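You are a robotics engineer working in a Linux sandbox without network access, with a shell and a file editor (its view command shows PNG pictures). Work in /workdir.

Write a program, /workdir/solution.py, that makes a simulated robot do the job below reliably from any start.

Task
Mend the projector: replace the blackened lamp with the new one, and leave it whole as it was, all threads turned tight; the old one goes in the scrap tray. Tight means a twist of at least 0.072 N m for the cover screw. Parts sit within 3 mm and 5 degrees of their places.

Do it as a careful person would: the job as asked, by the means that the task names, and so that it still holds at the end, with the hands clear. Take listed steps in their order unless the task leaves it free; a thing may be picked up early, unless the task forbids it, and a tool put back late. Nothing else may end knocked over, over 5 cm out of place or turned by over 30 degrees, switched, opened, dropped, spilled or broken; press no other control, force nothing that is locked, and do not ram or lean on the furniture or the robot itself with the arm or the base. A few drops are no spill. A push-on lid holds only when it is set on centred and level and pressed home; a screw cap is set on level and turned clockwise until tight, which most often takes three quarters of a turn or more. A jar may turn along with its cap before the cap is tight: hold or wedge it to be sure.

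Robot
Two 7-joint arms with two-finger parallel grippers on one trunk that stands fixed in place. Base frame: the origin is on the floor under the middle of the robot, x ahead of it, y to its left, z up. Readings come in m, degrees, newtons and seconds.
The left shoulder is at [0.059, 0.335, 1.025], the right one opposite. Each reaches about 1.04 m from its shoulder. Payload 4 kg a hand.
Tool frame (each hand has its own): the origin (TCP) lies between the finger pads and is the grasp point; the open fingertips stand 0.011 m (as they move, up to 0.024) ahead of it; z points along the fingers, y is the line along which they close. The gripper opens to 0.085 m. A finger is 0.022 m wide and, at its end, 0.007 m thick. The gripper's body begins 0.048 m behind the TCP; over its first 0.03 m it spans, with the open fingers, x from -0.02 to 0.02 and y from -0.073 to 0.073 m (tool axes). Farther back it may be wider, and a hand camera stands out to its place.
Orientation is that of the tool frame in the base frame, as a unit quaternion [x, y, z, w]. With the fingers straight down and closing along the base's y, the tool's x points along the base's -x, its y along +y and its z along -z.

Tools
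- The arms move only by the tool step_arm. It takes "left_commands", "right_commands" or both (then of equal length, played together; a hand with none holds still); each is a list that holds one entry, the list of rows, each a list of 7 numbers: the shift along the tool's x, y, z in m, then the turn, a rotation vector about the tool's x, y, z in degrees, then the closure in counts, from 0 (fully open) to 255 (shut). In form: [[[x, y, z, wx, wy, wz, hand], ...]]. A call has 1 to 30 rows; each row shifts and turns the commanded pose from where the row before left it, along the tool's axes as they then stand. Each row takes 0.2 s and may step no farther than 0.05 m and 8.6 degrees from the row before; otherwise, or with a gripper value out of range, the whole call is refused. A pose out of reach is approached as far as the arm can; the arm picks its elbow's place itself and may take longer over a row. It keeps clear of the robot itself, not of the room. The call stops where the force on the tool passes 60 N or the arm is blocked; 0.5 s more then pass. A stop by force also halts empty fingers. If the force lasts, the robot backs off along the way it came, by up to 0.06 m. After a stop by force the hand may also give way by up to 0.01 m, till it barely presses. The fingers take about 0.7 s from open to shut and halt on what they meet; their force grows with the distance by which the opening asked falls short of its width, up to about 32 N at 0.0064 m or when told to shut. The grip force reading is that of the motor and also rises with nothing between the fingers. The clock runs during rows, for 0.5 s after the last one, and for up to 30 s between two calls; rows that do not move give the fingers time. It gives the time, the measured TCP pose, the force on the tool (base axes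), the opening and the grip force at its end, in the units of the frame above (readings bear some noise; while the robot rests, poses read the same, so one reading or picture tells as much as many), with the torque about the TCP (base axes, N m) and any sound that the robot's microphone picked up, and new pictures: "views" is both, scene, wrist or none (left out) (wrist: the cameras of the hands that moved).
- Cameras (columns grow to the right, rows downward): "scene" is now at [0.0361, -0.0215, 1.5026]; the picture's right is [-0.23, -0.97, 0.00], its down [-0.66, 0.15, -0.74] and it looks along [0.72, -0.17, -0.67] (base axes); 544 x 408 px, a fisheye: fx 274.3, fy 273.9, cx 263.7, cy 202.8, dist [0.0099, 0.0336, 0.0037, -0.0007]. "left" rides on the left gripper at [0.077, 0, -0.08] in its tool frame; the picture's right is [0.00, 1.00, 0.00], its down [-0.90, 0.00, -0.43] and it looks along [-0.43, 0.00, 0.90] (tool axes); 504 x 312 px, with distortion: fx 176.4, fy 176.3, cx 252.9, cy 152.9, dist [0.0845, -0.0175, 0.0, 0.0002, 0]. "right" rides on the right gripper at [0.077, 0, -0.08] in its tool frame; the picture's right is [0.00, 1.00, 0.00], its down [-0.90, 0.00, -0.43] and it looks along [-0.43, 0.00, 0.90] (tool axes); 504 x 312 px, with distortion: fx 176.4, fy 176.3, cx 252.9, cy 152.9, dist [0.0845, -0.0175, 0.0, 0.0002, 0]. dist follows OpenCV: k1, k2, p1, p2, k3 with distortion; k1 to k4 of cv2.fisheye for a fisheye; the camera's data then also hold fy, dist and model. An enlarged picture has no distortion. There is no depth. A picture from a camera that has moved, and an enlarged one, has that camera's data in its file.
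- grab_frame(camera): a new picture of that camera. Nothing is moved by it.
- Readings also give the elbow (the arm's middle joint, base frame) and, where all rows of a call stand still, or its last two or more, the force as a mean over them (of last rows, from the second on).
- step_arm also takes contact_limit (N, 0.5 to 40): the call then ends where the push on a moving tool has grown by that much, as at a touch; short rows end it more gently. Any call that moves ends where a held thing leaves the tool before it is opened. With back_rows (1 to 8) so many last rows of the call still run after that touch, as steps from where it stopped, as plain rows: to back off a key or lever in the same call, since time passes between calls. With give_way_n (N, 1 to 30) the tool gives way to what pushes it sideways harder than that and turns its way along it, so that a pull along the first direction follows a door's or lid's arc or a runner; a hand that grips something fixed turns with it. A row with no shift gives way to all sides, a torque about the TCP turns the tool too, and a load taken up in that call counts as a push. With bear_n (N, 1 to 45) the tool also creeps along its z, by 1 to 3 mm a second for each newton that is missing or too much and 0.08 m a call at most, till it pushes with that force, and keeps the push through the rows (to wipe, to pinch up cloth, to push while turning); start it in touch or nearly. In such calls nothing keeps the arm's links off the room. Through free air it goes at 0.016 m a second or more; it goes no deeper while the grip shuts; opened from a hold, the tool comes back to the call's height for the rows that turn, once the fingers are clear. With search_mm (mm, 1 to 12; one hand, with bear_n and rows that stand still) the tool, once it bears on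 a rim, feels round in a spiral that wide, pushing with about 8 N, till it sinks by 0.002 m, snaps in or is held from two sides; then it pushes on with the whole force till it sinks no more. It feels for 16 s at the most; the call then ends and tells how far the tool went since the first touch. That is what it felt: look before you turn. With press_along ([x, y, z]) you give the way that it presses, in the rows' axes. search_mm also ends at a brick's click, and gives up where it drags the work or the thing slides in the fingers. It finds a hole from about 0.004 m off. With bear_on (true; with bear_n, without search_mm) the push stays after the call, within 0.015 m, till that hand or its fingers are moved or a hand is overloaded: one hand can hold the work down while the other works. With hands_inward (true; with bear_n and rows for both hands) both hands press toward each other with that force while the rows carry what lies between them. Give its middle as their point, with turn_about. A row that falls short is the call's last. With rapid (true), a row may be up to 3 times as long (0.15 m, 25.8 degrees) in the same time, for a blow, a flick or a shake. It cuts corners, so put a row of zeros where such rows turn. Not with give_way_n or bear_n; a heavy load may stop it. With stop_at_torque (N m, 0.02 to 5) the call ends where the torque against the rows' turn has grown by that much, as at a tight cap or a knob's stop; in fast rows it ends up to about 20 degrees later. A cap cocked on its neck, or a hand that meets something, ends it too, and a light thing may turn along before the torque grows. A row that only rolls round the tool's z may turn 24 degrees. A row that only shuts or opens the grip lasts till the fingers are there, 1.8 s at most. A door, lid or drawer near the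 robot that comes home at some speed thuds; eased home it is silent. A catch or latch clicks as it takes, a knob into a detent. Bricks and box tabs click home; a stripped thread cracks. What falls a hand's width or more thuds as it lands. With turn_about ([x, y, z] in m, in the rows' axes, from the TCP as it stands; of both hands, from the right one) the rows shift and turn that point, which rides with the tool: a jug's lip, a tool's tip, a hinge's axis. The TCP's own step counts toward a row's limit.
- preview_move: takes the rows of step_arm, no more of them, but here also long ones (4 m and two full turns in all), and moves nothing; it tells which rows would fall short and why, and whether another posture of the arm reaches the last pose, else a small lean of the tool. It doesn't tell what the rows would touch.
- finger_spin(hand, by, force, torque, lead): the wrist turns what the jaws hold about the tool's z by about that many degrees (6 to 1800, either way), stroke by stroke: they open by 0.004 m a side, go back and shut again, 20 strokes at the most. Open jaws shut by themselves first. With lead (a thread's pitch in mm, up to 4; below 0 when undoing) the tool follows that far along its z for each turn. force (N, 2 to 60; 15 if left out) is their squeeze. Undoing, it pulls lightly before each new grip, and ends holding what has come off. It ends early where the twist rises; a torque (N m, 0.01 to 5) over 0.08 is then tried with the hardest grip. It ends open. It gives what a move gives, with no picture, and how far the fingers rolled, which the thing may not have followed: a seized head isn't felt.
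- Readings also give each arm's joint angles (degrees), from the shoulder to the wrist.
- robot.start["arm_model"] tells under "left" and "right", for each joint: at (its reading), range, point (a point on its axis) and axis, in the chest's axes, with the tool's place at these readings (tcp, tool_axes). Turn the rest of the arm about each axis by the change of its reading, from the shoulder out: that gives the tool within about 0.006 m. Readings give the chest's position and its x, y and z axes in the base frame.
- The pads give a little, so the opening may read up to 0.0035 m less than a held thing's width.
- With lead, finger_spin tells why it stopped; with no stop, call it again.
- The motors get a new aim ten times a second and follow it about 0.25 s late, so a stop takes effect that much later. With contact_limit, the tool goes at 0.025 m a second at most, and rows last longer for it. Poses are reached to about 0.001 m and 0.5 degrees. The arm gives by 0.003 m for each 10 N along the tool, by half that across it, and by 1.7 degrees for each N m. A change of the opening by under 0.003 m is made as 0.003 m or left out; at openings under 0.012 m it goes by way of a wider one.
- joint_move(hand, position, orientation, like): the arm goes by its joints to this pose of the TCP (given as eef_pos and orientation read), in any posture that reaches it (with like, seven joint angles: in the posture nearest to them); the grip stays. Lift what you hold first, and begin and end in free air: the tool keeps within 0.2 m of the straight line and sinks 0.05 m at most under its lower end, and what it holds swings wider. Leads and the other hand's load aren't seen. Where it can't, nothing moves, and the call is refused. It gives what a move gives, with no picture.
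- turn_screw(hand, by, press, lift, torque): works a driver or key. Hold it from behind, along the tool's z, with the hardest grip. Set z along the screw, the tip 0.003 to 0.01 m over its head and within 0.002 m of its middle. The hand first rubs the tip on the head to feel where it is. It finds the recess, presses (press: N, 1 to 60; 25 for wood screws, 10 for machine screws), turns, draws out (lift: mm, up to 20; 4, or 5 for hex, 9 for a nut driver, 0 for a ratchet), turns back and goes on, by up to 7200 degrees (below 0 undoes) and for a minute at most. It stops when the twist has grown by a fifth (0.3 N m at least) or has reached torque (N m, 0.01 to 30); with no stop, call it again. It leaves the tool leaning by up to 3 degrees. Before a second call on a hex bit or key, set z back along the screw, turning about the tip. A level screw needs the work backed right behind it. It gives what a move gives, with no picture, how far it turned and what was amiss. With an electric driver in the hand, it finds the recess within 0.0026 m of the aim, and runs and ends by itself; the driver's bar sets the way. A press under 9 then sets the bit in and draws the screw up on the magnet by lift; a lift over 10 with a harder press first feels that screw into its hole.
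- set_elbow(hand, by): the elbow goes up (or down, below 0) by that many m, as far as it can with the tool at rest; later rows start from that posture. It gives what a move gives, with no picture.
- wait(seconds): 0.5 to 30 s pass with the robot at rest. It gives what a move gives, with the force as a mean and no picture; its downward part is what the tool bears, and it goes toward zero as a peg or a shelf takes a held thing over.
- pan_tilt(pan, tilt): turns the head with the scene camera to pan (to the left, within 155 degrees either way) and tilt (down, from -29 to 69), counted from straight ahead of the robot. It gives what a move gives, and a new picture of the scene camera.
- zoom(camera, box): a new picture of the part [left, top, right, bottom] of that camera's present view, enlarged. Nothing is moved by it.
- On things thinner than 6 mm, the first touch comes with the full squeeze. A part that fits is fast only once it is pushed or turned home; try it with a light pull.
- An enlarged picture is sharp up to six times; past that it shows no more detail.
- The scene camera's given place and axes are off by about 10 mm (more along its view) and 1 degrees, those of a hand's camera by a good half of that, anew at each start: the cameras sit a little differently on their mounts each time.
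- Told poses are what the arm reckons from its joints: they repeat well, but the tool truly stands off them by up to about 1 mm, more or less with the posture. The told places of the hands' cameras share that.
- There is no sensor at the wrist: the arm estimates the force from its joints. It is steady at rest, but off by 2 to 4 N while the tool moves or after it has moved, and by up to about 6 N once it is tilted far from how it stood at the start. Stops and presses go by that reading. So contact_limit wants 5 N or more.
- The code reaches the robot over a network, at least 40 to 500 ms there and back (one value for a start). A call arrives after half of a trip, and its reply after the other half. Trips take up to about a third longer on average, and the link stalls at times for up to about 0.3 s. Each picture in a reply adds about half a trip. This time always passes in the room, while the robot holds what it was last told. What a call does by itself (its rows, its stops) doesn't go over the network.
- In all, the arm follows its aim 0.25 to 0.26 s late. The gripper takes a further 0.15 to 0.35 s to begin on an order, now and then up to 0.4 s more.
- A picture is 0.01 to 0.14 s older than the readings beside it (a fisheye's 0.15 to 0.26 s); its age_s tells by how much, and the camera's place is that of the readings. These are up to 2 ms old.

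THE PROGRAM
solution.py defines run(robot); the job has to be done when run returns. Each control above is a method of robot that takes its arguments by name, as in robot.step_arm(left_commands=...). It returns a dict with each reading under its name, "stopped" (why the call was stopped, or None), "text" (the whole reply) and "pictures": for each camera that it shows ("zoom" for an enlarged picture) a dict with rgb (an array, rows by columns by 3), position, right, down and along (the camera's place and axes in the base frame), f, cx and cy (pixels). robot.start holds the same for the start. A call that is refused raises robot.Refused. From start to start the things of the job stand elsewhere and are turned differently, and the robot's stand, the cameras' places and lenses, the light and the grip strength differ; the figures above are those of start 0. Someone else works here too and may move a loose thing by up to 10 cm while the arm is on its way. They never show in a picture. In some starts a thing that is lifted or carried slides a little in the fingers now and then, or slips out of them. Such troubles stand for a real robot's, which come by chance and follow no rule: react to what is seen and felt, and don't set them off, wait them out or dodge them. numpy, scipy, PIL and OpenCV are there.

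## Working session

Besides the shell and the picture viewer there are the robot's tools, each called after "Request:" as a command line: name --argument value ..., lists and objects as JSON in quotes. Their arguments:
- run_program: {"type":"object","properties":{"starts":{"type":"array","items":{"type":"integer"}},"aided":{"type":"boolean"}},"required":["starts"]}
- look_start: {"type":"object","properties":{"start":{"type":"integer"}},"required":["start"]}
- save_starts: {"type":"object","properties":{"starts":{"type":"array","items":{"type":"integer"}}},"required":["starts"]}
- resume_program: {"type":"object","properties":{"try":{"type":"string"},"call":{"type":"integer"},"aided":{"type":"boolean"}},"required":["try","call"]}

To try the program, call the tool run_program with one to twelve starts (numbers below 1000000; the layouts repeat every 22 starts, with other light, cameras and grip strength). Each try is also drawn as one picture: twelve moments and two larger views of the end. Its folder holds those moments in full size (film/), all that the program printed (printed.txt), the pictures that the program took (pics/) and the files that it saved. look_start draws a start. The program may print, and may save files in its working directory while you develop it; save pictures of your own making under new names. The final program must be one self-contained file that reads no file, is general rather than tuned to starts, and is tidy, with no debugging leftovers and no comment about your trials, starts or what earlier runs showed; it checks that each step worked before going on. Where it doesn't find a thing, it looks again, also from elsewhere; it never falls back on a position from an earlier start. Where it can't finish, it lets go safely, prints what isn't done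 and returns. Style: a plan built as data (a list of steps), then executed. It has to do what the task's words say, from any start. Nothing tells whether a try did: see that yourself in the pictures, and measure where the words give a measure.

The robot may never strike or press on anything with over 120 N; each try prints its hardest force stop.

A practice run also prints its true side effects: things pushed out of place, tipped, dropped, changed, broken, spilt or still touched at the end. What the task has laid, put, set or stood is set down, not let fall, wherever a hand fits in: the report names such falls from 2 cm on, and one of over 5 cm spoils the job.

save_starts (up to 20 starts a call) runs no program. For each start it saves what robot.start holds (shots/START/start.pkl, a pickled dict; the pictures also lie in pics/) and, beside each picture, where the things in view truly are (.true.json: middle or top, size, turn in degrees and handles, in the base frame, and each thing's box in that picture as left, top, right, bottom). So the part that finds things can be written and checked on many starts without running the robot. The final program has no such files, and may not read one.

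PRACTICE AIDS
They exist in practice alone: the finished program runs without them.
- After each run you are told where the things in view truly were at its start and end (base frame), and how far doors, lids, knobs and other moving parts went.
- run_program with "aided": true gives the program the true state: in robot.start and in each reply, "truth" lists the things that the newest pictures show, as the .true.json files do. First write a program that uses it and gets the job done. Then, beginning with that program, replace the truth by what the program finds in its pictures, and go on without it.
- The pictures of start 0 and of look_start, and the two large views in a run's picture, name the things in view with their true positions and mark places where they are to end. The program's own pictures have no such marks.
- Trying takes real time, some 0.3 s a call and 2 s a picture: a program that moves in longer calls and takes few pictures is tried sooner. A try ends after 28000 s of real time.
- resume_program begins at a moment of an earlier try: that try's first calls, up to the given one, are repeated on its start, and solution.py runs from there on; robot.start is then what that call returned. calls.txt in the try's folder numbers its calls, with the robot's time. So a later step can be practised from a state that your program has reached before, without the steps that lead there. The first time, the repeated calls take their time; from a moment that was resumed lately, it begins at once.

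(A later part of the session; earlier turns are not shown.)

View /workdir/pics/m.png

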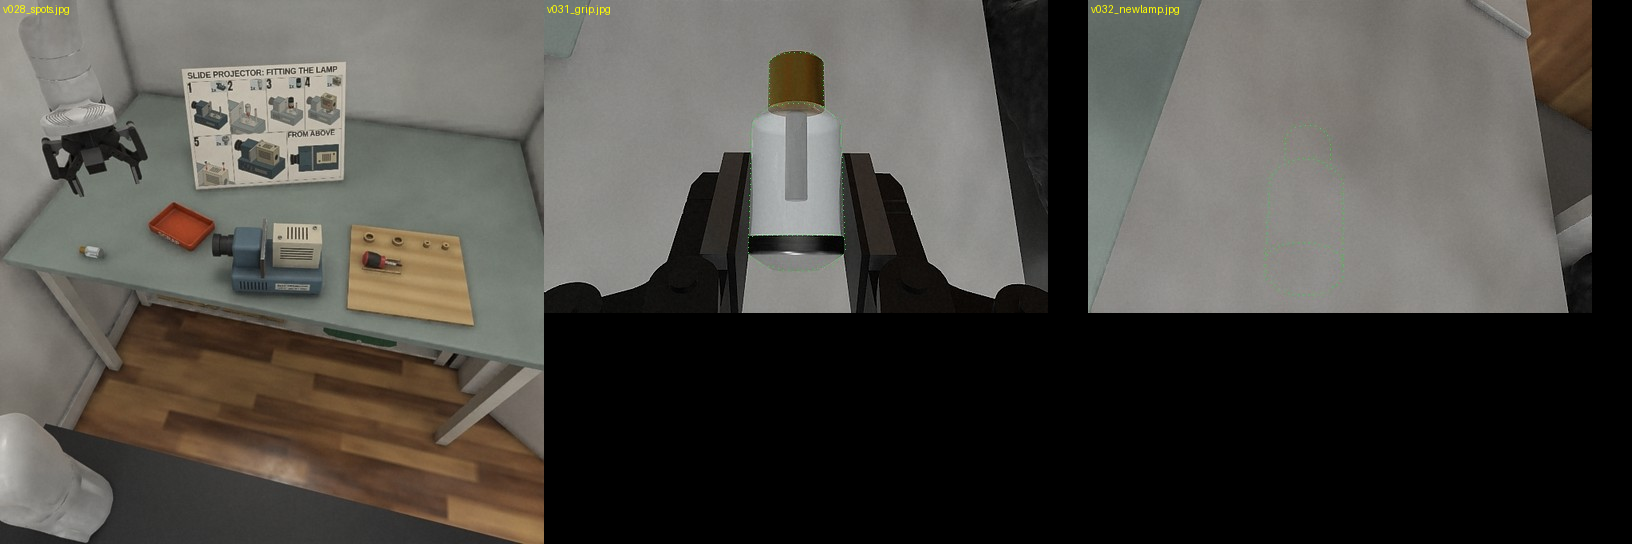

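```bash
cd /workdir && ls src && wc -l src/* && cat src/00* src/10* src/20*
```

```text
00_head.py
10_parts.py
20_vision.py
30_arm.py
40_bench.py
50_job.py
60_plan.py
  111 src/00_head.py
  155 src/10_parts.py
  211 src/20_vision.py
  283 src/30_arm.py
  395 src/40_bench.py
  329 src/50_job.py
   58 src/60_plan.py
 1542 total
"""Replace the projector's blackened lamp with the new one.

The head camera finds the parts and the hand cameras measure them, both by matching known outlines.  The stubby
screwdriver breaks the cover screws loose and gives them their last, tight turn; the fingers spin them out and in.
While they are loose, the screws ride in the holes of the cover.

Lengths are in metres and angles in degrees.  A pose is a 4 x 4 matrix, in the base frame unless said otherwise.
"""
from collections import namedtuple
from functools import lru_cache
from itertools import product

import cv2
import numpy as np
from scipy.linalg import block_diag
from scipy.ndimage import map_coordinates
from scipy.spatial import ConvexHull
from scipy.spatial.transform import Rotation


class Trouble(Exception):
    """A step did not work."""


# ---------------------------------------------------------------------------------------------------- geometry

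X, Y, Z = np.eye(3)
MM = 0.001


def frame(position=(0, 0, 0), axes=np.eye(3)):
    pose = np.eye(4)
    pose[:3, :3], pose[:3, 3] = axes, position
    return pose


def turn(vector):
    """The pose that turns by a rotation vector."""
    return frame(axes=Rotation.from_rotvec(vector, degrees=True).as_matrix())


def turn_of(pose):
    return Rotation.from_matrix(pose[:3, :3]).as_rotvec(degrees=True)


def turned_about(pose, point, vector):
    return frame(point) @ turn(vector) @ frame(-np.asarray(point)) @ pose


def shifted(pose, by):
    return frame(by) @ pose


def inverse(pose):
    return np.linalg.inv(pose)


def apply(pose, points):
    return np.asarray(points) @ pose[:3, :3].T + pose[:3, 3]


def unit(vector):
    return vector / (np.linalg.norm(vector, axis=-1, keepdims=True) + 1e-12)


def distance(a, b):
    return float(np.linalg.norm(np.subtract(a, b)))


def level_distance(a, b):
    return np.linalg.norm(np.subtract(a, b)[..., :2], axis=-1)


def angle_between(a, b):
    return np.degrees(np.arccos(np.clip(np.sum(unit(a) * unit(b), axis=-1), -1, 1)))


def swing_between(a, b):
    """The least rotation vector that takes direction a to direction b."""
    return unit(np.cross(a, b)) * angle_between(a, b)


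def bearing(vector):
    return np.degrees(np.arctan2(vector[1], vector[0]))


def wrapped(angle, period=360):
    return (angle + period / 2) % period - period / 2


def pointing(heading, tilt=0, roll=0):
    """A hand that points down, leans by tilt towards heading and is rolled; unrolled, its camera trails."""
    return frame(axes=Rotation.from_euler("ZYZ", [heading, 180 - tilt, roll], degrees=True).as_matrix())


def gap_between(a, b):
    """How far apart two boxes are at least; each is given by its eight corners."""
    sides_a, sides_b = unit(a[[1, 2, 4]] - a[0]), unit(b[[1, 2, 4]] - b[0])
    axes = np.vstack([sides_a, sides_b, unit(np.cross(sides_a[:, None], sides_b).reshape(9, 3))])
    a, b = a @ axes.T, b @ axes.T
    return np.maximum(a.min(axis=0) - b.max(axis=0), b.min(axis=0) - a.max(axis=0)).max()


def freedom(shifts, turns, axes=np.eye(3)):
    """How far a pose may be off: in millimetres along each axis, and in degrees about it."""
    return block_diag(axes * shifts * MM, axes * np.radians(turns))


def is_near(pose, other, within, degrees):
    error = inverse(pose) @ other
    return np.linalg.norm(error[:3, 3]) < within and np.linalg.norm(turn_of(error)) < degrees


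# ---------------------------------------------------------------------------------------------------- the parts

# A tint is a mix of red, green and blue that is higher on a shape than round it.
DARK, LIGHT = (-.33, -.33, -.33), (.33, .33, .33)
RED, AMBER, BLUE, STEEL = (.8, -1, 0), (.4, 0, -.9), (-1, -.4, 1.2), (1.3, 0, -1)
ANY, HIDES = None, ()  # any edge will do; the shape only hides others


class Shape:
    """A convex body or patch, or a single edge with the tint on its right.  Its points are given in millimetres."""

    def __init__(self, points, tint):
        self.points, self.tint = MM * np.array(points, float), tint
        self.box = np.array(list(product(*zip(self.points.min(axis=0), self.points.max(axis=0)))))
        self.solid = np.linalg.matrix_rank(self.points - self.points[0], 1e-6) == 3
        if self.solid:
            self.faces = np.unique(ConvexHull(self.points).equations.round(7), axis=0) + [0, 0, 0, 0.1 * MM]

    def hides(self, eye, points):
        if not self.solid:
            return np.zeros(len(points), bool)
        start, end = self.faces @ np.append(eye, 1), points @ self.faces[:, :3].T + self.faces[:, 3]
        crossing = start / (start - end + 1e-15)
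        enters = np.where(start > 0, np.where(end < 0, crossing, 1), 0).max(axis=1)
        return enters < np.where((start <= 0) & (end > 0), crossing, 1).min(axis=1)


def in_sight(eye, points, in_the_way):
    """Which of the points can be seen past the (shapes, pose) pairs."""
    seen = np.ones(len(points), bool)
    for shapes, pose in in_the_way:
        back = inverse(pose)
        local_eye, local_points = apply(back, eye), apply(back, points)
        for shape in shapes:
            seen &= ~shape.hides(local_eye, local_points)
    return seen


def lathe(profile, tint, at=(0, 0), squareness=2):
    """A body round the z axis, from (height, radius) pairs."""
    angles = np.linspace(0, 2 * np.pi, 32, endpoint=False)
    ring = np.stack([np.cos(angles), np.sin(angles)], axis=1)
    ring = ring / np.linalg.norm(ring, squareness, axis=1, keepdims=True)
    return Shape([(*(at + radius * way), height) for height, radius in profile for way in ring], tint)


def block(xs, ys, zs, tint=HIDES):
    return Shape(list(product(xs, ys, zs)), tint)


def finger_edges(*edges):
    return [Shape(ends, DARK) for a, b in edges for ends in ([a, b], np.multiply([b, a], [1, -1, 1]))]


def middle_of(shapes):
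    corners = np.vstack([shape.box for shape in shapes])
    return (corners.min(axis=0) + corners.max(axis=0)) / 2


# The open fingers as their own camera sees them, in the tool frame.
FINGER_RIMS = finger_edges(
    [(9.56, -49.3, 9.38), (9.56, -43.7, 9.38)], [(6, -42.5, 11), (-5, -42.5, 11)],
    [(-10.91, -42.5, 3), (-10.91, -42.5, -24)], [(-10.91, -43.5, -26.25), (-10.91, -46, -26.25)],
    [(7, -55.77, -22), (7, -55.77, -11)], [(7, -68.44, -33.77), (7, -62.34, -31.56)])
FINGER_SEAMS = finger_edges(
    [(10.91, -43.95, -23), (10.91, -43.95, 4)], [(10.91, -48.9, -26.36), (10.91, -45.1, -26.36)],
    [(10.91, -49.05, -8), (10.91, -49.05, -24)])

# The projector and all that sits in it share one frame: on the deck, under the middle of the lamp; the lens is to -x.
DECK_HEIGHT, COVER_SKIRT, COVER_TOP, HEAD_HEIGHT = 0.0672, 0.0047, 0.0763, 0.0035
POSTS = [(36.5, 15), (-36.5, -15)]
GATE = block((-73, -66), (-52, 52), (-5, 73))
PROJECTOR = [
    block((-136, 58), (-58, 58), (-57, -5), BLUE), block((-132, -73), (-30, 30), (-5, 59), BLUE), GATE,
    block((-179, -132), (-19, 19), (15, 53), DARK), lathe([(0, 15.1), (12.9, 15.1)], HIDES),
    *[lathe([(0, 4.5), (72, 4.5)], HIDES, at) for at in POSTS]]
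DECK = [
    block((-45.4, 45.4), (-23, 23), [0], STEEL), lathe([(12.9, 15.1)], ANY), lathe([(12.9, 8.4)], DARK),
    *[lathe([(72, 4.5)], ANY, at) for at in POSTS], *[shape for shape in PROJECTOR if shape.tint is HIDES]]
COVER = [
    block((-49.9, 49.9), (-27, 27), (-4.7, 76.3), ANY),
    *[block((x - 1.48, x + 1.48), (-16.9, 16.9), [76.3], DARK) for x in 7.755 * np.arange(-2.5, 3)],
    *[block((-33.6, 33.6), [y], (z - 1.6, z + 1.6), DARK) for y in (-27, 27) for z in 42.2 + 8 * np.arange(-2, 3)]]
SHIELD = [lathe([(0, 19.5), (17.5, 19.5)], DARK), lathe([(17.5, 19.5), (44.6, 19.5)], ANY),
          lathe([(44.6, 19.5), (65.7, 19.5), (66, 18.3)], DARK)]
LAMP_ENDS = [lathe([(0, 6.2), (0.6, 7.75), (16.1, 7.75)], AMBER),
             lathe([(48.9, 12.35), (52.7, 12.35), (55.5, 9.2), (57, 3)], ANY)]
BULB = [(16.1, 9.7), (19.1, 12.35), (48.9, 12.35)]
QUADRANTS = list(product((-1, 1), (-1, 1)))
TRAY = [Shape([(sx * x, sy * y, z) for x, y in ((70, 45), (65, 50)) for sx, sy in QUADRANTS for z in (0, 25)], RED)]
LEAFLET = [block((-150, 150), (-210, 210), (-5, 0), LIGHT)]

# The screwdriver, from its tip along z, and the four lands between the slots in a screw's head.
DRIVER = [
    lathe([(0, 1), (1.5, 2.2), (3.4, 2.9), (15.4, 2.9)], DARK), lathe([(15.4, 2.8), (42.5, 2.8)], HIDES),
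    lathe([(42.5, 7), (43.8, 12.3), (45.5, 13.7), (54, 12.6)], RED, squareness=2.4),
    lathe([(54, 12.6), (63.3, 16.7), (77.9, 17.4), (88.9, 16.3)], DARK, squareness=2.4),
    lathe([(88.9, 16.3), (90, 14.6), (92.9, 8.8), (95.4, 1)], RED, squareness=2.4)]
LAND = [(.65, .65), (2.75, .65), (2.4, 1.5), (2, 2), (1.5, 2.4), (.65, 2.75)]
CROSS = [Shape([(sx * x, sy * y, 0) for x, y in LAND], ANY) for sx, sy in QUADRANTS]

# How a thing can rest: its pose over the table, and the turns about the vertical that make it look different.
Stance = namedtuple("Stance", "pose turns")
# How it is gripped: its width, the height on its axis where the pads go, the fingertips' least distance from what
# it rests on, the directions of the hand's camera from its axis, and the hand's leans, best first.
Hold = namedtuple("Hold", "width height floor_gap headings leans")


def resting(height, turns, pitch=0):
    return Stance(frame(height * Z) @ turn(pitch * Y), turns)


class Part:
    def __init__(self, name, shapes, stances, hold=None):
        self.name, self.shapes, self.stances, self.hold = name, shapes, stances, hold
        self.middle = middle_of(shapes)
        self.radius = max(np.linalg.norm(shape.points - self.middle, axis=1).max() for shape in shapes)
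        self.pose = None  # while it is not known, or the part is in a hand
        self.origin = None  # where it was last picked up

    @property
    def centre(self):
        return apply(self.pose, self.middle)

    def places(self, spots, stance, yaws):
        """Its poses when it rests in that stance with its middle over one of the spots."""
        centred = shifted(stance.pose, -apply(stance.pose, self.middle) * [1, 1, 0])
        return [frame(spot) @ turn(yaw * Z) @ centred for spot in spots for yaw in yaws]

    def poses_at(self, spot):
        """The ways in which it can look when it rests on a spot of the table."""
        return [pose for stance in self.stances for pose in self.places([spot], stance, stance.turns)]

    def is_round(self, pose):
        return is_upright(pose) and len(self.stances[0].turns) == 1

    def slack(self, pose):
        """How far a match may shift and turn it while it rests.  Only a large part's size tells its height well."""
        return freedom((10, 10, 4 if self.radius > 0.1 else 1.5), (0, 0, 0 if self.is_round(pose) else 5))

    def boxes(self, pose):
        return [apply(pose, shape.box) for shape in self.shapes if shape.solid]

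    def share_in_sight(self, pose, eye, in_the_way):
        return in_sight(eye, np.vstack(self.boxes(pose)), in_the_way).mean()


def yaw_of(pose):
    return bearing(pose[:3, 1]) - 90


def is_upright(pose):
    return pose[2, 2] > 0.95
# ---------------------------------------------------------------------------------------------------- vision

Match = namedtuple("Match", "pose score")
FAINT_EDGE = 0.012  # a slope of brightness, per pixel, that grain alone can give


class View:
    """An undistorted picture, with the poses of its camera and of the hand or head that took it."""

    def __init__(self, picture, hand, mount):
        self.hand, self.camera = hand, hand @ mount
        self.eye, self.axes = self.camera[:3, 3], self.camera[:3, :3]
        self.f, self.centre = picture["f"], complex(picture["cx"], picture["cy"])
        self.rgb = picture["rgb"].astype(np.float32) / max(picture["rgb"].mean(), 1)
        self.slopes, self.in_the_way = {}, []

    def project(self, points):
        """Pixels as complex numbers: column + 1j * row."""
        local = (np.asarray(points) - self.eye) @ self.axes
        return self.f * (local[..., 0] + 1j * local[..., 1]) / np.maximum(local[..., 2], MM) + self.centre

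    def ray(self, pixel):
        offset = (pixel - self.centre) / self.f
        return unit(self.axes @ [offset.real, offset.imag, 1])

    def shows(self, pixels, margin=0):
        rows, columns = self.rgb.shape[:2]
        return ((pixels.real >= margin) & (pixels.real <= columns - 1 - margin)
                & (pixels.imag >= margin) & (pixels.imag <= rows - 1 - margin))

    def scale(self, point):
        """Pixels per metre at that point."""
        return self.f / max((point - self.eye) @ self.axes[:, 2], MM)

    def slope(self, tint, blur):
        """The way and steepness in which a tint falls off; for tint None, any change, with its angle doubled."""
        if (tint, blur) not in self.slopes:
            image = cv2.GaussianBlur(self.rgb if tint is None else self.rgb @ np.float32(tint), (0, 0), blur)
            fall = -(cv2.Sobel(image, -1, 1, 0) + 1j * cv2.Sobel(image, -1, 0, 1)) / 8
            if tint is None:
                square = (fall ** 2).mean(axis=2)
                fall = square / np.sqrt(np.abs(square) + 1e-12)
            self.slopes[tint, blur] = fall.astype(np.complex64)
        return self.slopes[tint, blur]

    def edges(self, tint, blur):
        """The slope, with all clear edges made equally steep."""
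        if (tint, -blur) not in self.slopes:
            fall = self.slope(tint, blur)
            self.slopes[tint, -blur] = fall / np.hypot(np.abs(fall), np.float32(FAINT_EDGE / blur))
        return self.slopes[tint, -blur]


def told_axes(picture):
    return Rotation.from_matrix(np.stack([picture["right"], picture["down"], picture["along"]], axis=1)).as_matrix()


def best(matches):
    return max(matches, key=lambda match: match.score, default=Match(None, -1))


def ranked(matches):
    return sorted(matches, key=lambda match: -match.score)


def pick_up_pixels(image, pixels):
    return map_coordinates(image, [pixels.imag, pixels.real], order=1)


def outline(view, shapes, pose, spacing):
    """For each tint: points along the visible outline of its shapes, with their pixels and outward normals."""
    tints, points, normals = [], [], []
    for shape in shapes:
        if shape.tint is HIDES:
            continue
        corners = view.project(apply(pose, shape.points))
        hull = cv2.convexHull(np.float32([corners.real, corners.imag]).T.copy(), returnPoints=False)[:, 0]
        loop = np.array([0, 1]) if len(corners) == 2 else np.append(hull, hull[0])
        run = np.append(0, np.cumsum(np.abs(np.diff(corners[loop]))))
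        area = abs(np.sum(corners[loop[:-1]].conj() * corners[loop[1:]]).imag) / 2
        if len(corners) > 2 and not shape.solid and area < 1.7 * run[-1]:
            continue  # a patch too thin to be made out
        count = int(np.clip(run[-1] / spacing, 3, 80))
        at = np.interp((np.arange(count) + 0.5) * run[-1] / count, run, np.arange(len(loop)))
        side = np.minimum(at.astype(int), len(loop) - 2)
        a, b, share = loop[side], loop[side + 1], (at - side)[:, None]
        tints += [shape.tint] * count
        points.append(apply(pose, shape.points[a] * (1 - share) + shape.points[b] * share))
        normals.append(-1j * np.exp(1j * np.angle(corners[b] - corners[a])))
    if not tints:
        return []
    points, normals = np.vstack(points), np.concatenate(normals)
    seen = in_sight(view.eye, points, [*view.in_the_way, (shapes, pose)])
    groups = {tint: seen & [tint == other for other in tints] for tint in dict.fromkeys(tints)}
    return [(tint, points[group], view.project(points[group]), normals[group])
            for tint, group in groups.items() if group.any()]


def agreement(slope, normals, tint):
    return (slope * np.conj(normals if tint else normals ** 2)).real


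def score(view, shapes, pose):
    """How well the picture's edges run along the outline: 0 by chance, 1 at best."""
    votes = [agreement(pick_up_pixels(view.edges(tint, 1.2), pixels), normals, tint)[view.shows(pixels, 2)]
             for tint, _, pixels, normals in outline(view, shapes, pose, 3)]
    votes = np.concatenate(votes + [[]])
    return float(votes.sum() / max(len(votes), 25))


def slide(view, shapes, pose, reach, blur, normal=Z):
    """The best match that is found by shifting the pose up to reach, in a plane with that normal."""
    middle = apply(pose, middle_of(shapes))
    span = int(reach * view.scale(middle)) + 2
    rows, columns = view.rgb.shape[:2]
    votes, count = np.zeros((2 * span + 1, 2 * span + 1), np.float32), 0
    for tint, _, pixels, normals in outline(view, shapes, pose, 2.5 * blur):
        edges = view.edges(tint, blur)
        count += len(pixels)
        for pixel, weight in zip(np.round(pixels), np.conj(normals if tint else normals ** 2).astype(np.complex64)):
            top, left = int(pixel.imag) - span, int(pixel.real) - span
            r0, r1 = max(top, 0), min(top + 2 * span + 1, rows)
            c0, c1 = max(left, 0), min(left + 2 * span + 1, columns)
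            if r0 < r1 and c0 < c1:
                votes[r0 - top:r1 - top, c0 - left:c1 - left] += (edges[r0:r1, c0:c1] * weight).real
    row, column = np.unravel_index(votes.argmax(), votes.shape)
    ray = view.ray(view.project(middle) + complex(column - span, row - span))
    moved = view.eye + ray * ((middle - view.eye) @ normal) / (ray @ normal)
    return Match(shifted(pose, moved - middle), float(votes.max()) / max(count, 15))


def fit(views, shapes, pose, slack, reaches=(6, 4, 3, 2, 1.5), pivot=None):
    """Draw the outline onto the nearest edges, looking for them less far in each round."""
    moved = np.zeros(6)
    for reach in reaches:
        about = apply(pose, middle_of(shapes)) if pivot is None else pivot
        steps = np.arange(-reach - 0.5, reach + 0.6, 0.5)
        levers, gaps = [np.zeros((0, 6))], [np.zeros(0)]
        for view in views:
            for tint, points, pixels, normals in outline(view, shapes, pose, 4):
                line = pixels[:, None] + steps * normals[:, None]
                steep = agreement(pick_up_pixels(view.slope(tint, 1.2), line), normals[:, None], tint)
                peak = steep[:, 1:-1].argmax(axis=1) + 1
                before, best, after = (steep[np.arange(len(peak)), peak + k] for k in (-1, 0, 1))
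                gap = steps[peak] + 0.25 * (before - after) / np.minimum(before - 2 * best + after, -1e-9)
                good = (best > FAINT_EDGE) & (best >= np.maximum(before, after)) & view.shows(pixels, reach + 2)
                offset = (pixels - view.centre) / view.f
                push = np.stack([normals.real, normals.imag, -(offset * np.conj(normals)).real], axis=1) @ view.axes.T
                push *= (view.f / np.maximum((points - view.eye) @ view.axes[:, 2], MM))[:, None]
                levers.append(np.hstack([push, np.cross(points - about, push)])[good] @ slack)
                gaps.append(gap[good])
        levers, gaps, step = np.vstack(levers), np.concatenate(gaps), np.zeros(6)
        for _ in range(5):
            weights = 1 / (1 + (3 * (gaps - levers @ step) / reach) ** 2)
            step = np.linalg.solve((levers.T * weights) @ levers + np.eye(6), (levers.T * weights) @ gaps - moved)
        moved += step
        shift, spin = np.split(slack @ step, 2)
        pose = shifted(turned_about(pose, about, np.degrees(spin)), shift)
    return Match(pose, float(np.mean([score(view, shapes, pose) for view in views])))


def locate(view, shapes, guesses, reach, slack):
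    """The best match within reach of one of the guesses, the likeliest first; slack gives a pose's freedom."""
    blur = float(np.clip(round(1.5 * MM * view.scale(guesses[0][:3, 3])), 1, 3))
    rough = ranked(slide(view, shapes, guess, reach, blur) for guess in guesses)
    return best(fit([view], shapes, pose, slack(pose)) for pose in [guesses[0]] + [match.pose for match in rough[:3]])


def spots_round(centre, radius, spacing):
    ticks = spacing * np.arange(-int(radius / spacing), int(radius / spacing) + 1)
    return centre + np.dstack([*np.meshgrid(ticks, ticks), np.zeros((len(ticks),) * 2)])


def sightings(views, part, shapes, centre, radius):
    """Rough matches for a part that rests within radius of a spot, best first.  The last view is the widest."""
    spacing, found = max(0.5 * part.radius, 0.07), []
    for spot in spots_round(centre, radius + spacing / 2, spacing).reshape(-1, 3):
        poses = part.poses_at(spot)
        middle = apply(poses[0], part.middle)
        margins = [(part.radius + spacing / 2) * view.scale(middle) for view in views[:-1]] + [0]
        view = next((v for v, margin in zip(views, margins) if v.shows(v.project(middle), margin)), None)
        if not view or distance(spot, centre) > radius + spacing / 2:
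            continue
        if part.share_in_sight(poses[0], view.eye, view.in_the_way) > 0.3:
            blur = float(np.clip(round(0.06 * part.radius * view.scale(middle)), 1, 3))
            hidden, view.in_the_way = view.in_the_way, []
            matches = ranked(slide(view, shapes, pose, 0.6 * spacing, blur) for pose in poses)
            found += [(match, view) for match in matches[:2]]
            view.in_the_way = hidden
    found.sort(key=lambda pair: -pair[0].score)
    fitted = [fit([view], shapes, match.pose, part.slack(match.pose), (8, 6, 4, 3, 2)) for match, view in found[:16]]
    distinct = []
    for match in ranked(fitted):
        if all(distance(match.pose[:3, 3], other.pose[:3, 3]) > 0.03 for other in distinct):
            distinct.append(match)
    return distinct


def bare_room(view, spots, sample):
    """For a grid of spots: how many cells it is to the rim of the plain surface that most of the sample lies on."""
    pixels, image = view.project(spots), cv2.GaussianBlur(view.rgb, (0, 0), 1)
    colours = np.log(0.02 + np.dstack([pick_up_pixels(image[..., channel], pixels) for channel in range(3)]))

    def alike(some, colour):
        return (np.ptp(some - colour, axis=-1) < 0.16) & (abs(some[..., 1] - colour[1]) < 0.35)

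    usual = max(colours[sample][::10], key=lambda colour: alike(colours[sample], colour).sum())
    usual = np.median(colours[sample & alike(colours, usual)], axis=0)
    bare = view.shows(pixels, 3) & alike(colours, usual)
    patches = cv2.connectedComponents(np.uint8(bare))[1]
    return cv2.distanceTransform(np.uint8(bare & np.isin(patches, patches[sample])), cv2.DIST_L2, 5)
```

```bash
cd /workdir && cat src/30*
```

```text
# --------------------------------------------------------------------------------------------------- the robot

UPPER_ARM, FOREARM, WRIST_TO_TCP, LONGEST_REACH = 0.4207, 0.3144, 0.3095, 0.727
EASY_JOINTS = [-25, 20, -15, 80, 5, 80, 150]
CAMERA_MOUNT = frame((0.077, 0, -0.08)) @ turn(-25.5 * Y) @ turn(90 * Z)
FULL_OPENING, OPENING_PER_COUNT = 0.0853, 0.0003345
PAD_DEPTH = 0.012  # from the fingertips back to the middle of the pads
HAND = [block((-20, 20), (-73, 73), (-110, -48)), block((-48, 48), (-48, 48), (-310, -78)),
        block((48, 96), (-16, 16), (-110, -72)), block((48, 72), (-50, 50), (-200, -145))]

Posture = namedtuple("Posture", "reach lean bend twist")


def fingertips_ahead(opening):
    """How far the fingertips stand ahead of the TCP: they swing forward as they close."""
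    return np.sqrt(0.05715 ** 2 - (opening / 2 - 0.0062) ** 2) - 0.0331


@lru_cache
def fingers(opening):
    inner, tip = opening / 2 / MM, fingertips_ahead(opening) / MM
    return [shape for side in (-1, 1) for shape in (
        block((-11, 11), (side * inner, side * (inner + 8)), (tip - 21, tip)),
        block((-11, 11), (side * inner, side * (inner + 14)), (tip - 39, tip - 21)),
        block((-15, 15), (side * inner, side * (inner + 28)), (-48, tip - 39)))]


def roll_between(start, goal):
    swung = turn(swing_between(start[:3, 2], goal[:3, 2])) @ start
    return turn_of(inverse(swung) @ goal)[2]


def line(start, goal, step, full_turns=0):
    """Poses along the straight way to the goal; the hand rolls the shortest way, and so many full turns more."""
    swing, roll = swing_between(start[:3, 2], goal[:3, 2]), roll_between(start, goal) + 360 * full_turns
    way = goal[:3, 3] - start[:3, 3]
    count = 1 + int(max(np.linalg.norm(way) / step, np.hypot(np.linalg.norm(swing), roll) / 8))
    return [shifted(turned_about(start, start[:3, 3], share * swing), share * way) @ turn(share * roll * Z)
            for share in np.arange(1, count + 1) / count]


def arc(start, point, angle, step):
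    """Poses along a turn about the vertical through a point."""
    count = 1 + int(abs(angle) / step)
    return [turned_about(start, point, angle * share * Z) for share in np.arange(1, count + 1) / count]


class Head:
    """The camera that overlooks the table."""

    def __init__(self, robot):
        self.robot, self.lens, self.mount = robot, robot.start["pictures"]["scene"], np.eye(4)

    def face(self, point):
        way = point - self.lens["position"]
        reply = self.robot.pan_tilt(pan=float(bearing(way)), tilt=float(min(angle_between(way, Z) - 90, 69)))
        self.lens = reply["pictures"]["scene"]

    def look(self, point, radius):
        """An enlarged picture of what lies within radius of the point."""
        way = (point - self.lens["position"]) @ told_axes(self.lens)
        pixel = [self.lens["cx"], self.lens["cy"]] + self.lens["f"] * np.radians(angle_between(way, Z)) * unit(way[:2])
        half = np.clip(self.lens["f"] * np.arctan(radius / np.linalg.norm(way)), 45, 200)
        pixel = np.clip(pixel, half, np.array(self.lens["rgb"].shape[1::-1]) - half)
        box = [round(edge) for edge in (*(pixel - half), *(pixel + half))]
        picture = self.robot.zoom(camera="scene", box=box)["pictures"]["zoom"]
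        return View(picture, frame(picture["position"], told_axes(picture)), self.mount)

    def overview(self, centre):
        self.face(centre)
        across = unit(np.cross(Z, centre - self.lens["position"]))
        return [self.look(centre + shift * across, 0.35) for shift in (0, 0.33, -0.33)] + [self.look(centre, 0.9)]

    def calibrate(self, shapes, pose):
        """Find how the camera really sits, from where it sees a thing whose pose is known."""
        middle, slack = apply(pose, middle_of(shapes)), freedom((10, 10, 10), (1, 1, 1))
        self.face(middle)
        view = self.look(middle, 0.2)
        match = slide(view, shapes, pose, 0.06, 2, view.axes[:, 2])
        match = fit([view], shapes, match.pose, slack, (12, 8, 6, 4, 3, 2), view.eye)
        if match.score > 0.5:
            self.mount = inverse(view.hand) @ pose @ inverse(match.pose) @ view.camera


class Arm:
    def __init__(self, robot, name, side):
        self.robot, self.name, self.side = robot, name, side
        self.shoulder = np.array([0.059, 0.335 * side, 1.025])
        self.lens, self.mount = robot.start["pictures"][name], CAMERA_MOUNT
        self.closure = 0
        self.held = self.grip = None  # the part in the fingers, and its pose in the tool frame
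        self.read(robot.start)

    def read(self, reply):
        axes = Rotation.from_quat(reply[self.name + "_orientation"]).as_matrix()
        self.pose = frame(reply[self.name + "_eef_pos"], axes)
        self.opening = reply[self.name + "_gripper_width"]
        self.joints = reply[self.name + "_joint angles"]
        self.twist = -self.side * self.joints[6]

    # What it can reach.

    def bearing_to(self, point):
        return bearing(point - self.shoulder)

    def posture(self, pose):
        """With the elbow up: the wrist's distance from the shoulder, the upper arm's lean and the wrist's angles."""
        span = pose[:3, 3] - WRIST_TO_TCP * pose[:3, 2] - self.shoulder
        reach = np.linalg.norm(span)
        along = (FOREARM ** 2 - UPPER_ARM ** 2 + reach ** 2) / (2 * reach)
        up = unit(Z - span * span[2] / reach ** 2)
        forearm = along * span / reach - np.sqrt(max(FOREARM ** 2 - along ** 2, 0)) * up
        hinge = np.cross(forearm, pose[:3, 2]) @ pose[:3, :3]
        return Posture(reach, angle_between(span, Z) - angle_between(span, span - forearm),
                       angle_between(forearm, pose[:3, 2]), np.degrees(np.arctan2(hinge[0], -hinge[1])))

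    def strain(self, pose):
        """How near the pose is to the arm's limits: 0 is at ease, and infinity is beyond them."""
        reach, lean, bend, twist = self.posture(pose)
        shares = [(reach - 0.67) / (LONGEST_REACH - 0.67), (0.4 - reach) / 0.1, (22 - lean) / 14, (bend - 100) / 12,
                  (40 - bend) / 25, (abs(twist) - 110) / 50]
        return np.inf if max(shares) > 1 else float(np.sum(np.maximum(shares, 0) ** 2))

    def is_tangled(self):
        """Whether the shoulder or the wrist has bent over to its other side."""
        return min(self.joints[1], self.joints[5]) < 0

    def untangle(self):
        self.read(self.robot.joint_move(hand=self.name, position=self.pose[:3, 3].tolist(), like=EASY_JOINTS,
                                        orientation=Rotation.from_matrix(self.pose[:3, :3]).as_quat().tolist()))

    def drawn_in(self, pose):
        """The pose, brought towards the shoulder as far as is needed to reach it."""
        inward = unit((self.shoulder - pose[:3, 3]) * [1, 1, 0])
        for _ in range(100):
            if self.posture(pose).reach < LONGEST_REACH:
                break
            pose = shifted(pose, 3 * MM * inward)
        return pose

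    def can_follow(self, poses):
        reply = self.robot.preview_move(**{self.name + "_commands": [self.rows(poses)]})
        return "short" not in reply["text"]

    # Moving.

    def rows(self, poses):
        rows, last = [], self.pose
        for pose in poses:
            change = inverse(last) @ pose
            shift, spin = change[:3, 3].round(4), turn_of(change).round(1)
            rows.append([*shift.tolist(), *spin.tolist(), self.closure])
            last = last @ frame(shift) @ turn(spin)
        return rows

    def still(self):
        return [[0] * 6 + [self.closure]]

    def play(self, rows, **options):
        """Run the rows, and tell whether the arm was stopped on the way."""
        for first in range(0, len(rows), 30):
            reply = self.robot.step_arm(**{self.name + "_commands": [rows[first:first + 30]]}, **options)
            self.read(reply)
            if self.held and self.opening < self.held.hold.width - 0.008:
                lost, self.held = self.held, None
                raise Trouble(f"the {lost.name} slipped out of the fingers")
            if reply["stopped"]:
                return True
        return False

    def is_at(self, goal, within, degrees):
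        return is_near(self.pose, goal, within, degrees)

    def move(self, goal, full_turns=0):
        self.play(self.rows(line(self.pose, goal, 0.035, full_turns)) + self.still())
        if not self.is_at(goal, 0.006, 2):
            self.play(self.rows(line(self.pose, goal, 0.02)) + self.still())
        if not self.is_at(goal, 0.02, 6):
            raise Trouble(f"the {self.name} arm did not get where it should")

    def settle(self, goal):
        """Take out what is left of the error at the end of a move."""
        for _ in range(4):
            if self.is_at(goal, 0.4 * MM, 0.3):
                return
            self.play(self.rows(line(self.pose, goal, 0.01)) + self.still(), contact_limit=12)

    def roll_to(self, pose, way):
        """Roll the hand that way about its own axis, till it is turned like the pose."""
        angle = way * ((way * roll_between(self.pose, pose) + 10) % 360 - 10)
        count = 1 + int(abs(angle) / 23)
        self.play([[0, 0, 0, 0, 0, round(angle / count, 2), self.closure]] * count)

    def feel_to(self, goal, step=0.005, limit=10):
        """Go slowly towards the goal, and tell whether something was touched."""
        return self.play(self.rows(line(self.pose, goal, step)), contact_limit=limit)

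    def touch_down(self, depth, limit=6):
        return self.feel_to(shifted(self.pose, -depth * Z), MM, limit)

    def pressing(self, force):
        """The options that keep a downward push on the tool through a call."""
        return {"bear_n": force, "press_along": (-Z @ self.pose[:3, :3]).tolist()}

    def travel(self, goal, height):
        """Go up to the height, across and down, turning the wrist the way round that its stops allow."""
        def above(pose):
            return self.drawn_in(shifted(pose, max(height - pose[2, 3], 0) * Z))

        def full_turns():
            return round((self.twist - self.posture(above(goal)).twist - roll_between(self.pose, goal)) / 360)

        if full_turns() or not self.is_at(goal, 0.03, 20):
            if self.pose[2, 3] < height - 0.01:
                self.move(above(self.pose))
            self.move(above(goal), full_turns())
        if not self.is_at(goal, 0.003, 1):
            self.move(goal)

    def open_to(self, opening):
        closure = int(np.clip((FULL_OPENING - opening) / OPENING_PER_COUNT, 0, 255))
        if closure != self.closure:
            self.closure = closure
            self.play(self.still())

    # Seeing.

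    def picture(self, left=0, top=0, width=504):
        box = [round(left), round(top), round(left + width), min(round(top + width * 312 / 504), 312)]
        picture = self.robot.zoom(camera=self.name, box=box)["pictures"]["zoom"]
        view = View(picture, frame(self.pose[:3, 3], told_axes(picture) @ CAMERA_MOUNT[:3, :3].T), self.mount)
        view.in_the_way = [(fingers(round(self.opening, 3)), view.hand)]
        return view

    def overview(self):
        return [self.picture(left, top, 300) for top, left in product((0, 126), (0, 204))] + [self.picture()]

    def look(self, point, radius):
        """An enlarged picture of what lies within radius of the point."""
        x, y, depth = apply(inverse(self.pose @ self.mount), point)
        depth = max(depth, 0.02)
        offset, (k1, k2) = complex(x, y) / depth, self.lens["dist"][:2]
        square = min(abs(offset), 1.5) ** 2
        offset *= 1 + k1 * square + k2 * square ** 2
        pixel = complex(self.lens["cx"], self.lens["cy"]) + self.lens["f"] * offset
        height = np.clip(2.2 * self.lens["f"] * radius / depth, 52, 312)
        width = height * 504 / 312
        return self.picture(np.clip(pixel.real - width / 2, 0, 504 - width),
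                            np.clip(pixel.imag - height / 2, 0, 312 - height), width)

    def calibrate(self):
        """Find how the camera really sits on the hand, from where it sees the open fingers.  Tells if that worked."""
        self.open_to(FULL_OPENING)
        whole, *close = self.picture(), self.picture(20, 150, 252), self.picture(232, 150, 252)
        for view in [whole, *close]:
            view.in_the_way = []
        hand, along, slack = whole.hand, whole.axes[:, 2], freedom((4, 4, 4), (0.5, 0.5, 0.5))
        match = best(slide(whole, FINGER_RIMS, shifted(hand, depth * along), 0.014, 2, along)
                     for depth in np.linspace(-0.016, 0.016, 9))
        match = fit([whole], FINGER_RIMS, match.pose, slack, (8, 5, 3), whole.eye)
        match = fit(close, FINGER_RIMS + FINGER_SEAMS, match.pose, slack, pivot=whole.eye)
        if match.score > 0.7:
            self.mount = inverse(match.pose) @ whole.camera
        return match.score > 0.7

    def check_grip(self):
        """Measure how the part sits in the fingers: it may have slid down, or swung unless it hangs straight."""
        part = self.held
        view = self.look(apply(self.pose @ self.grip, part.middle), part.radius + 0.01)
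        pose, hinge = view.hand @ self.grip, view.hand[:3, 1]
        pads = apply(view.hand, (fingertips_ahead(self.opening) - PAD_DEPTH) * Z)
        may_swing = not part.is_round(part.origin)
        slack = freedom((2, 1, 2), (0.3, 3 * may_swing, 2), view.hand[:3, :3])
        guesses = [shifted(turned_about(pose, pads, swing * hinge), MM * (across * np.cross(hinge, Z) - drop * Z))
                   for swing in (range(-32, 33, 4) if may_swing else [0])
                   for across, drop in product((-3, 0, 3), range(-12, 28, 3))]
        rough = sorted(guesses, key=lambda guess: -score(view, part.shapes, guess))
        matches = [fit([view], part.shapes, guess, slack, (10, 6, 4, 3, 2, 1.5)) for guess in [pose] + rough[:4]]
        match = max(matches, key=lambda m: m.score - 8 * distance(apply(m.pose @ inverse(pose), pads), pads))
        if match.score > 0.5:
            self.grip = inverse(view.hand) @ match.pose
```

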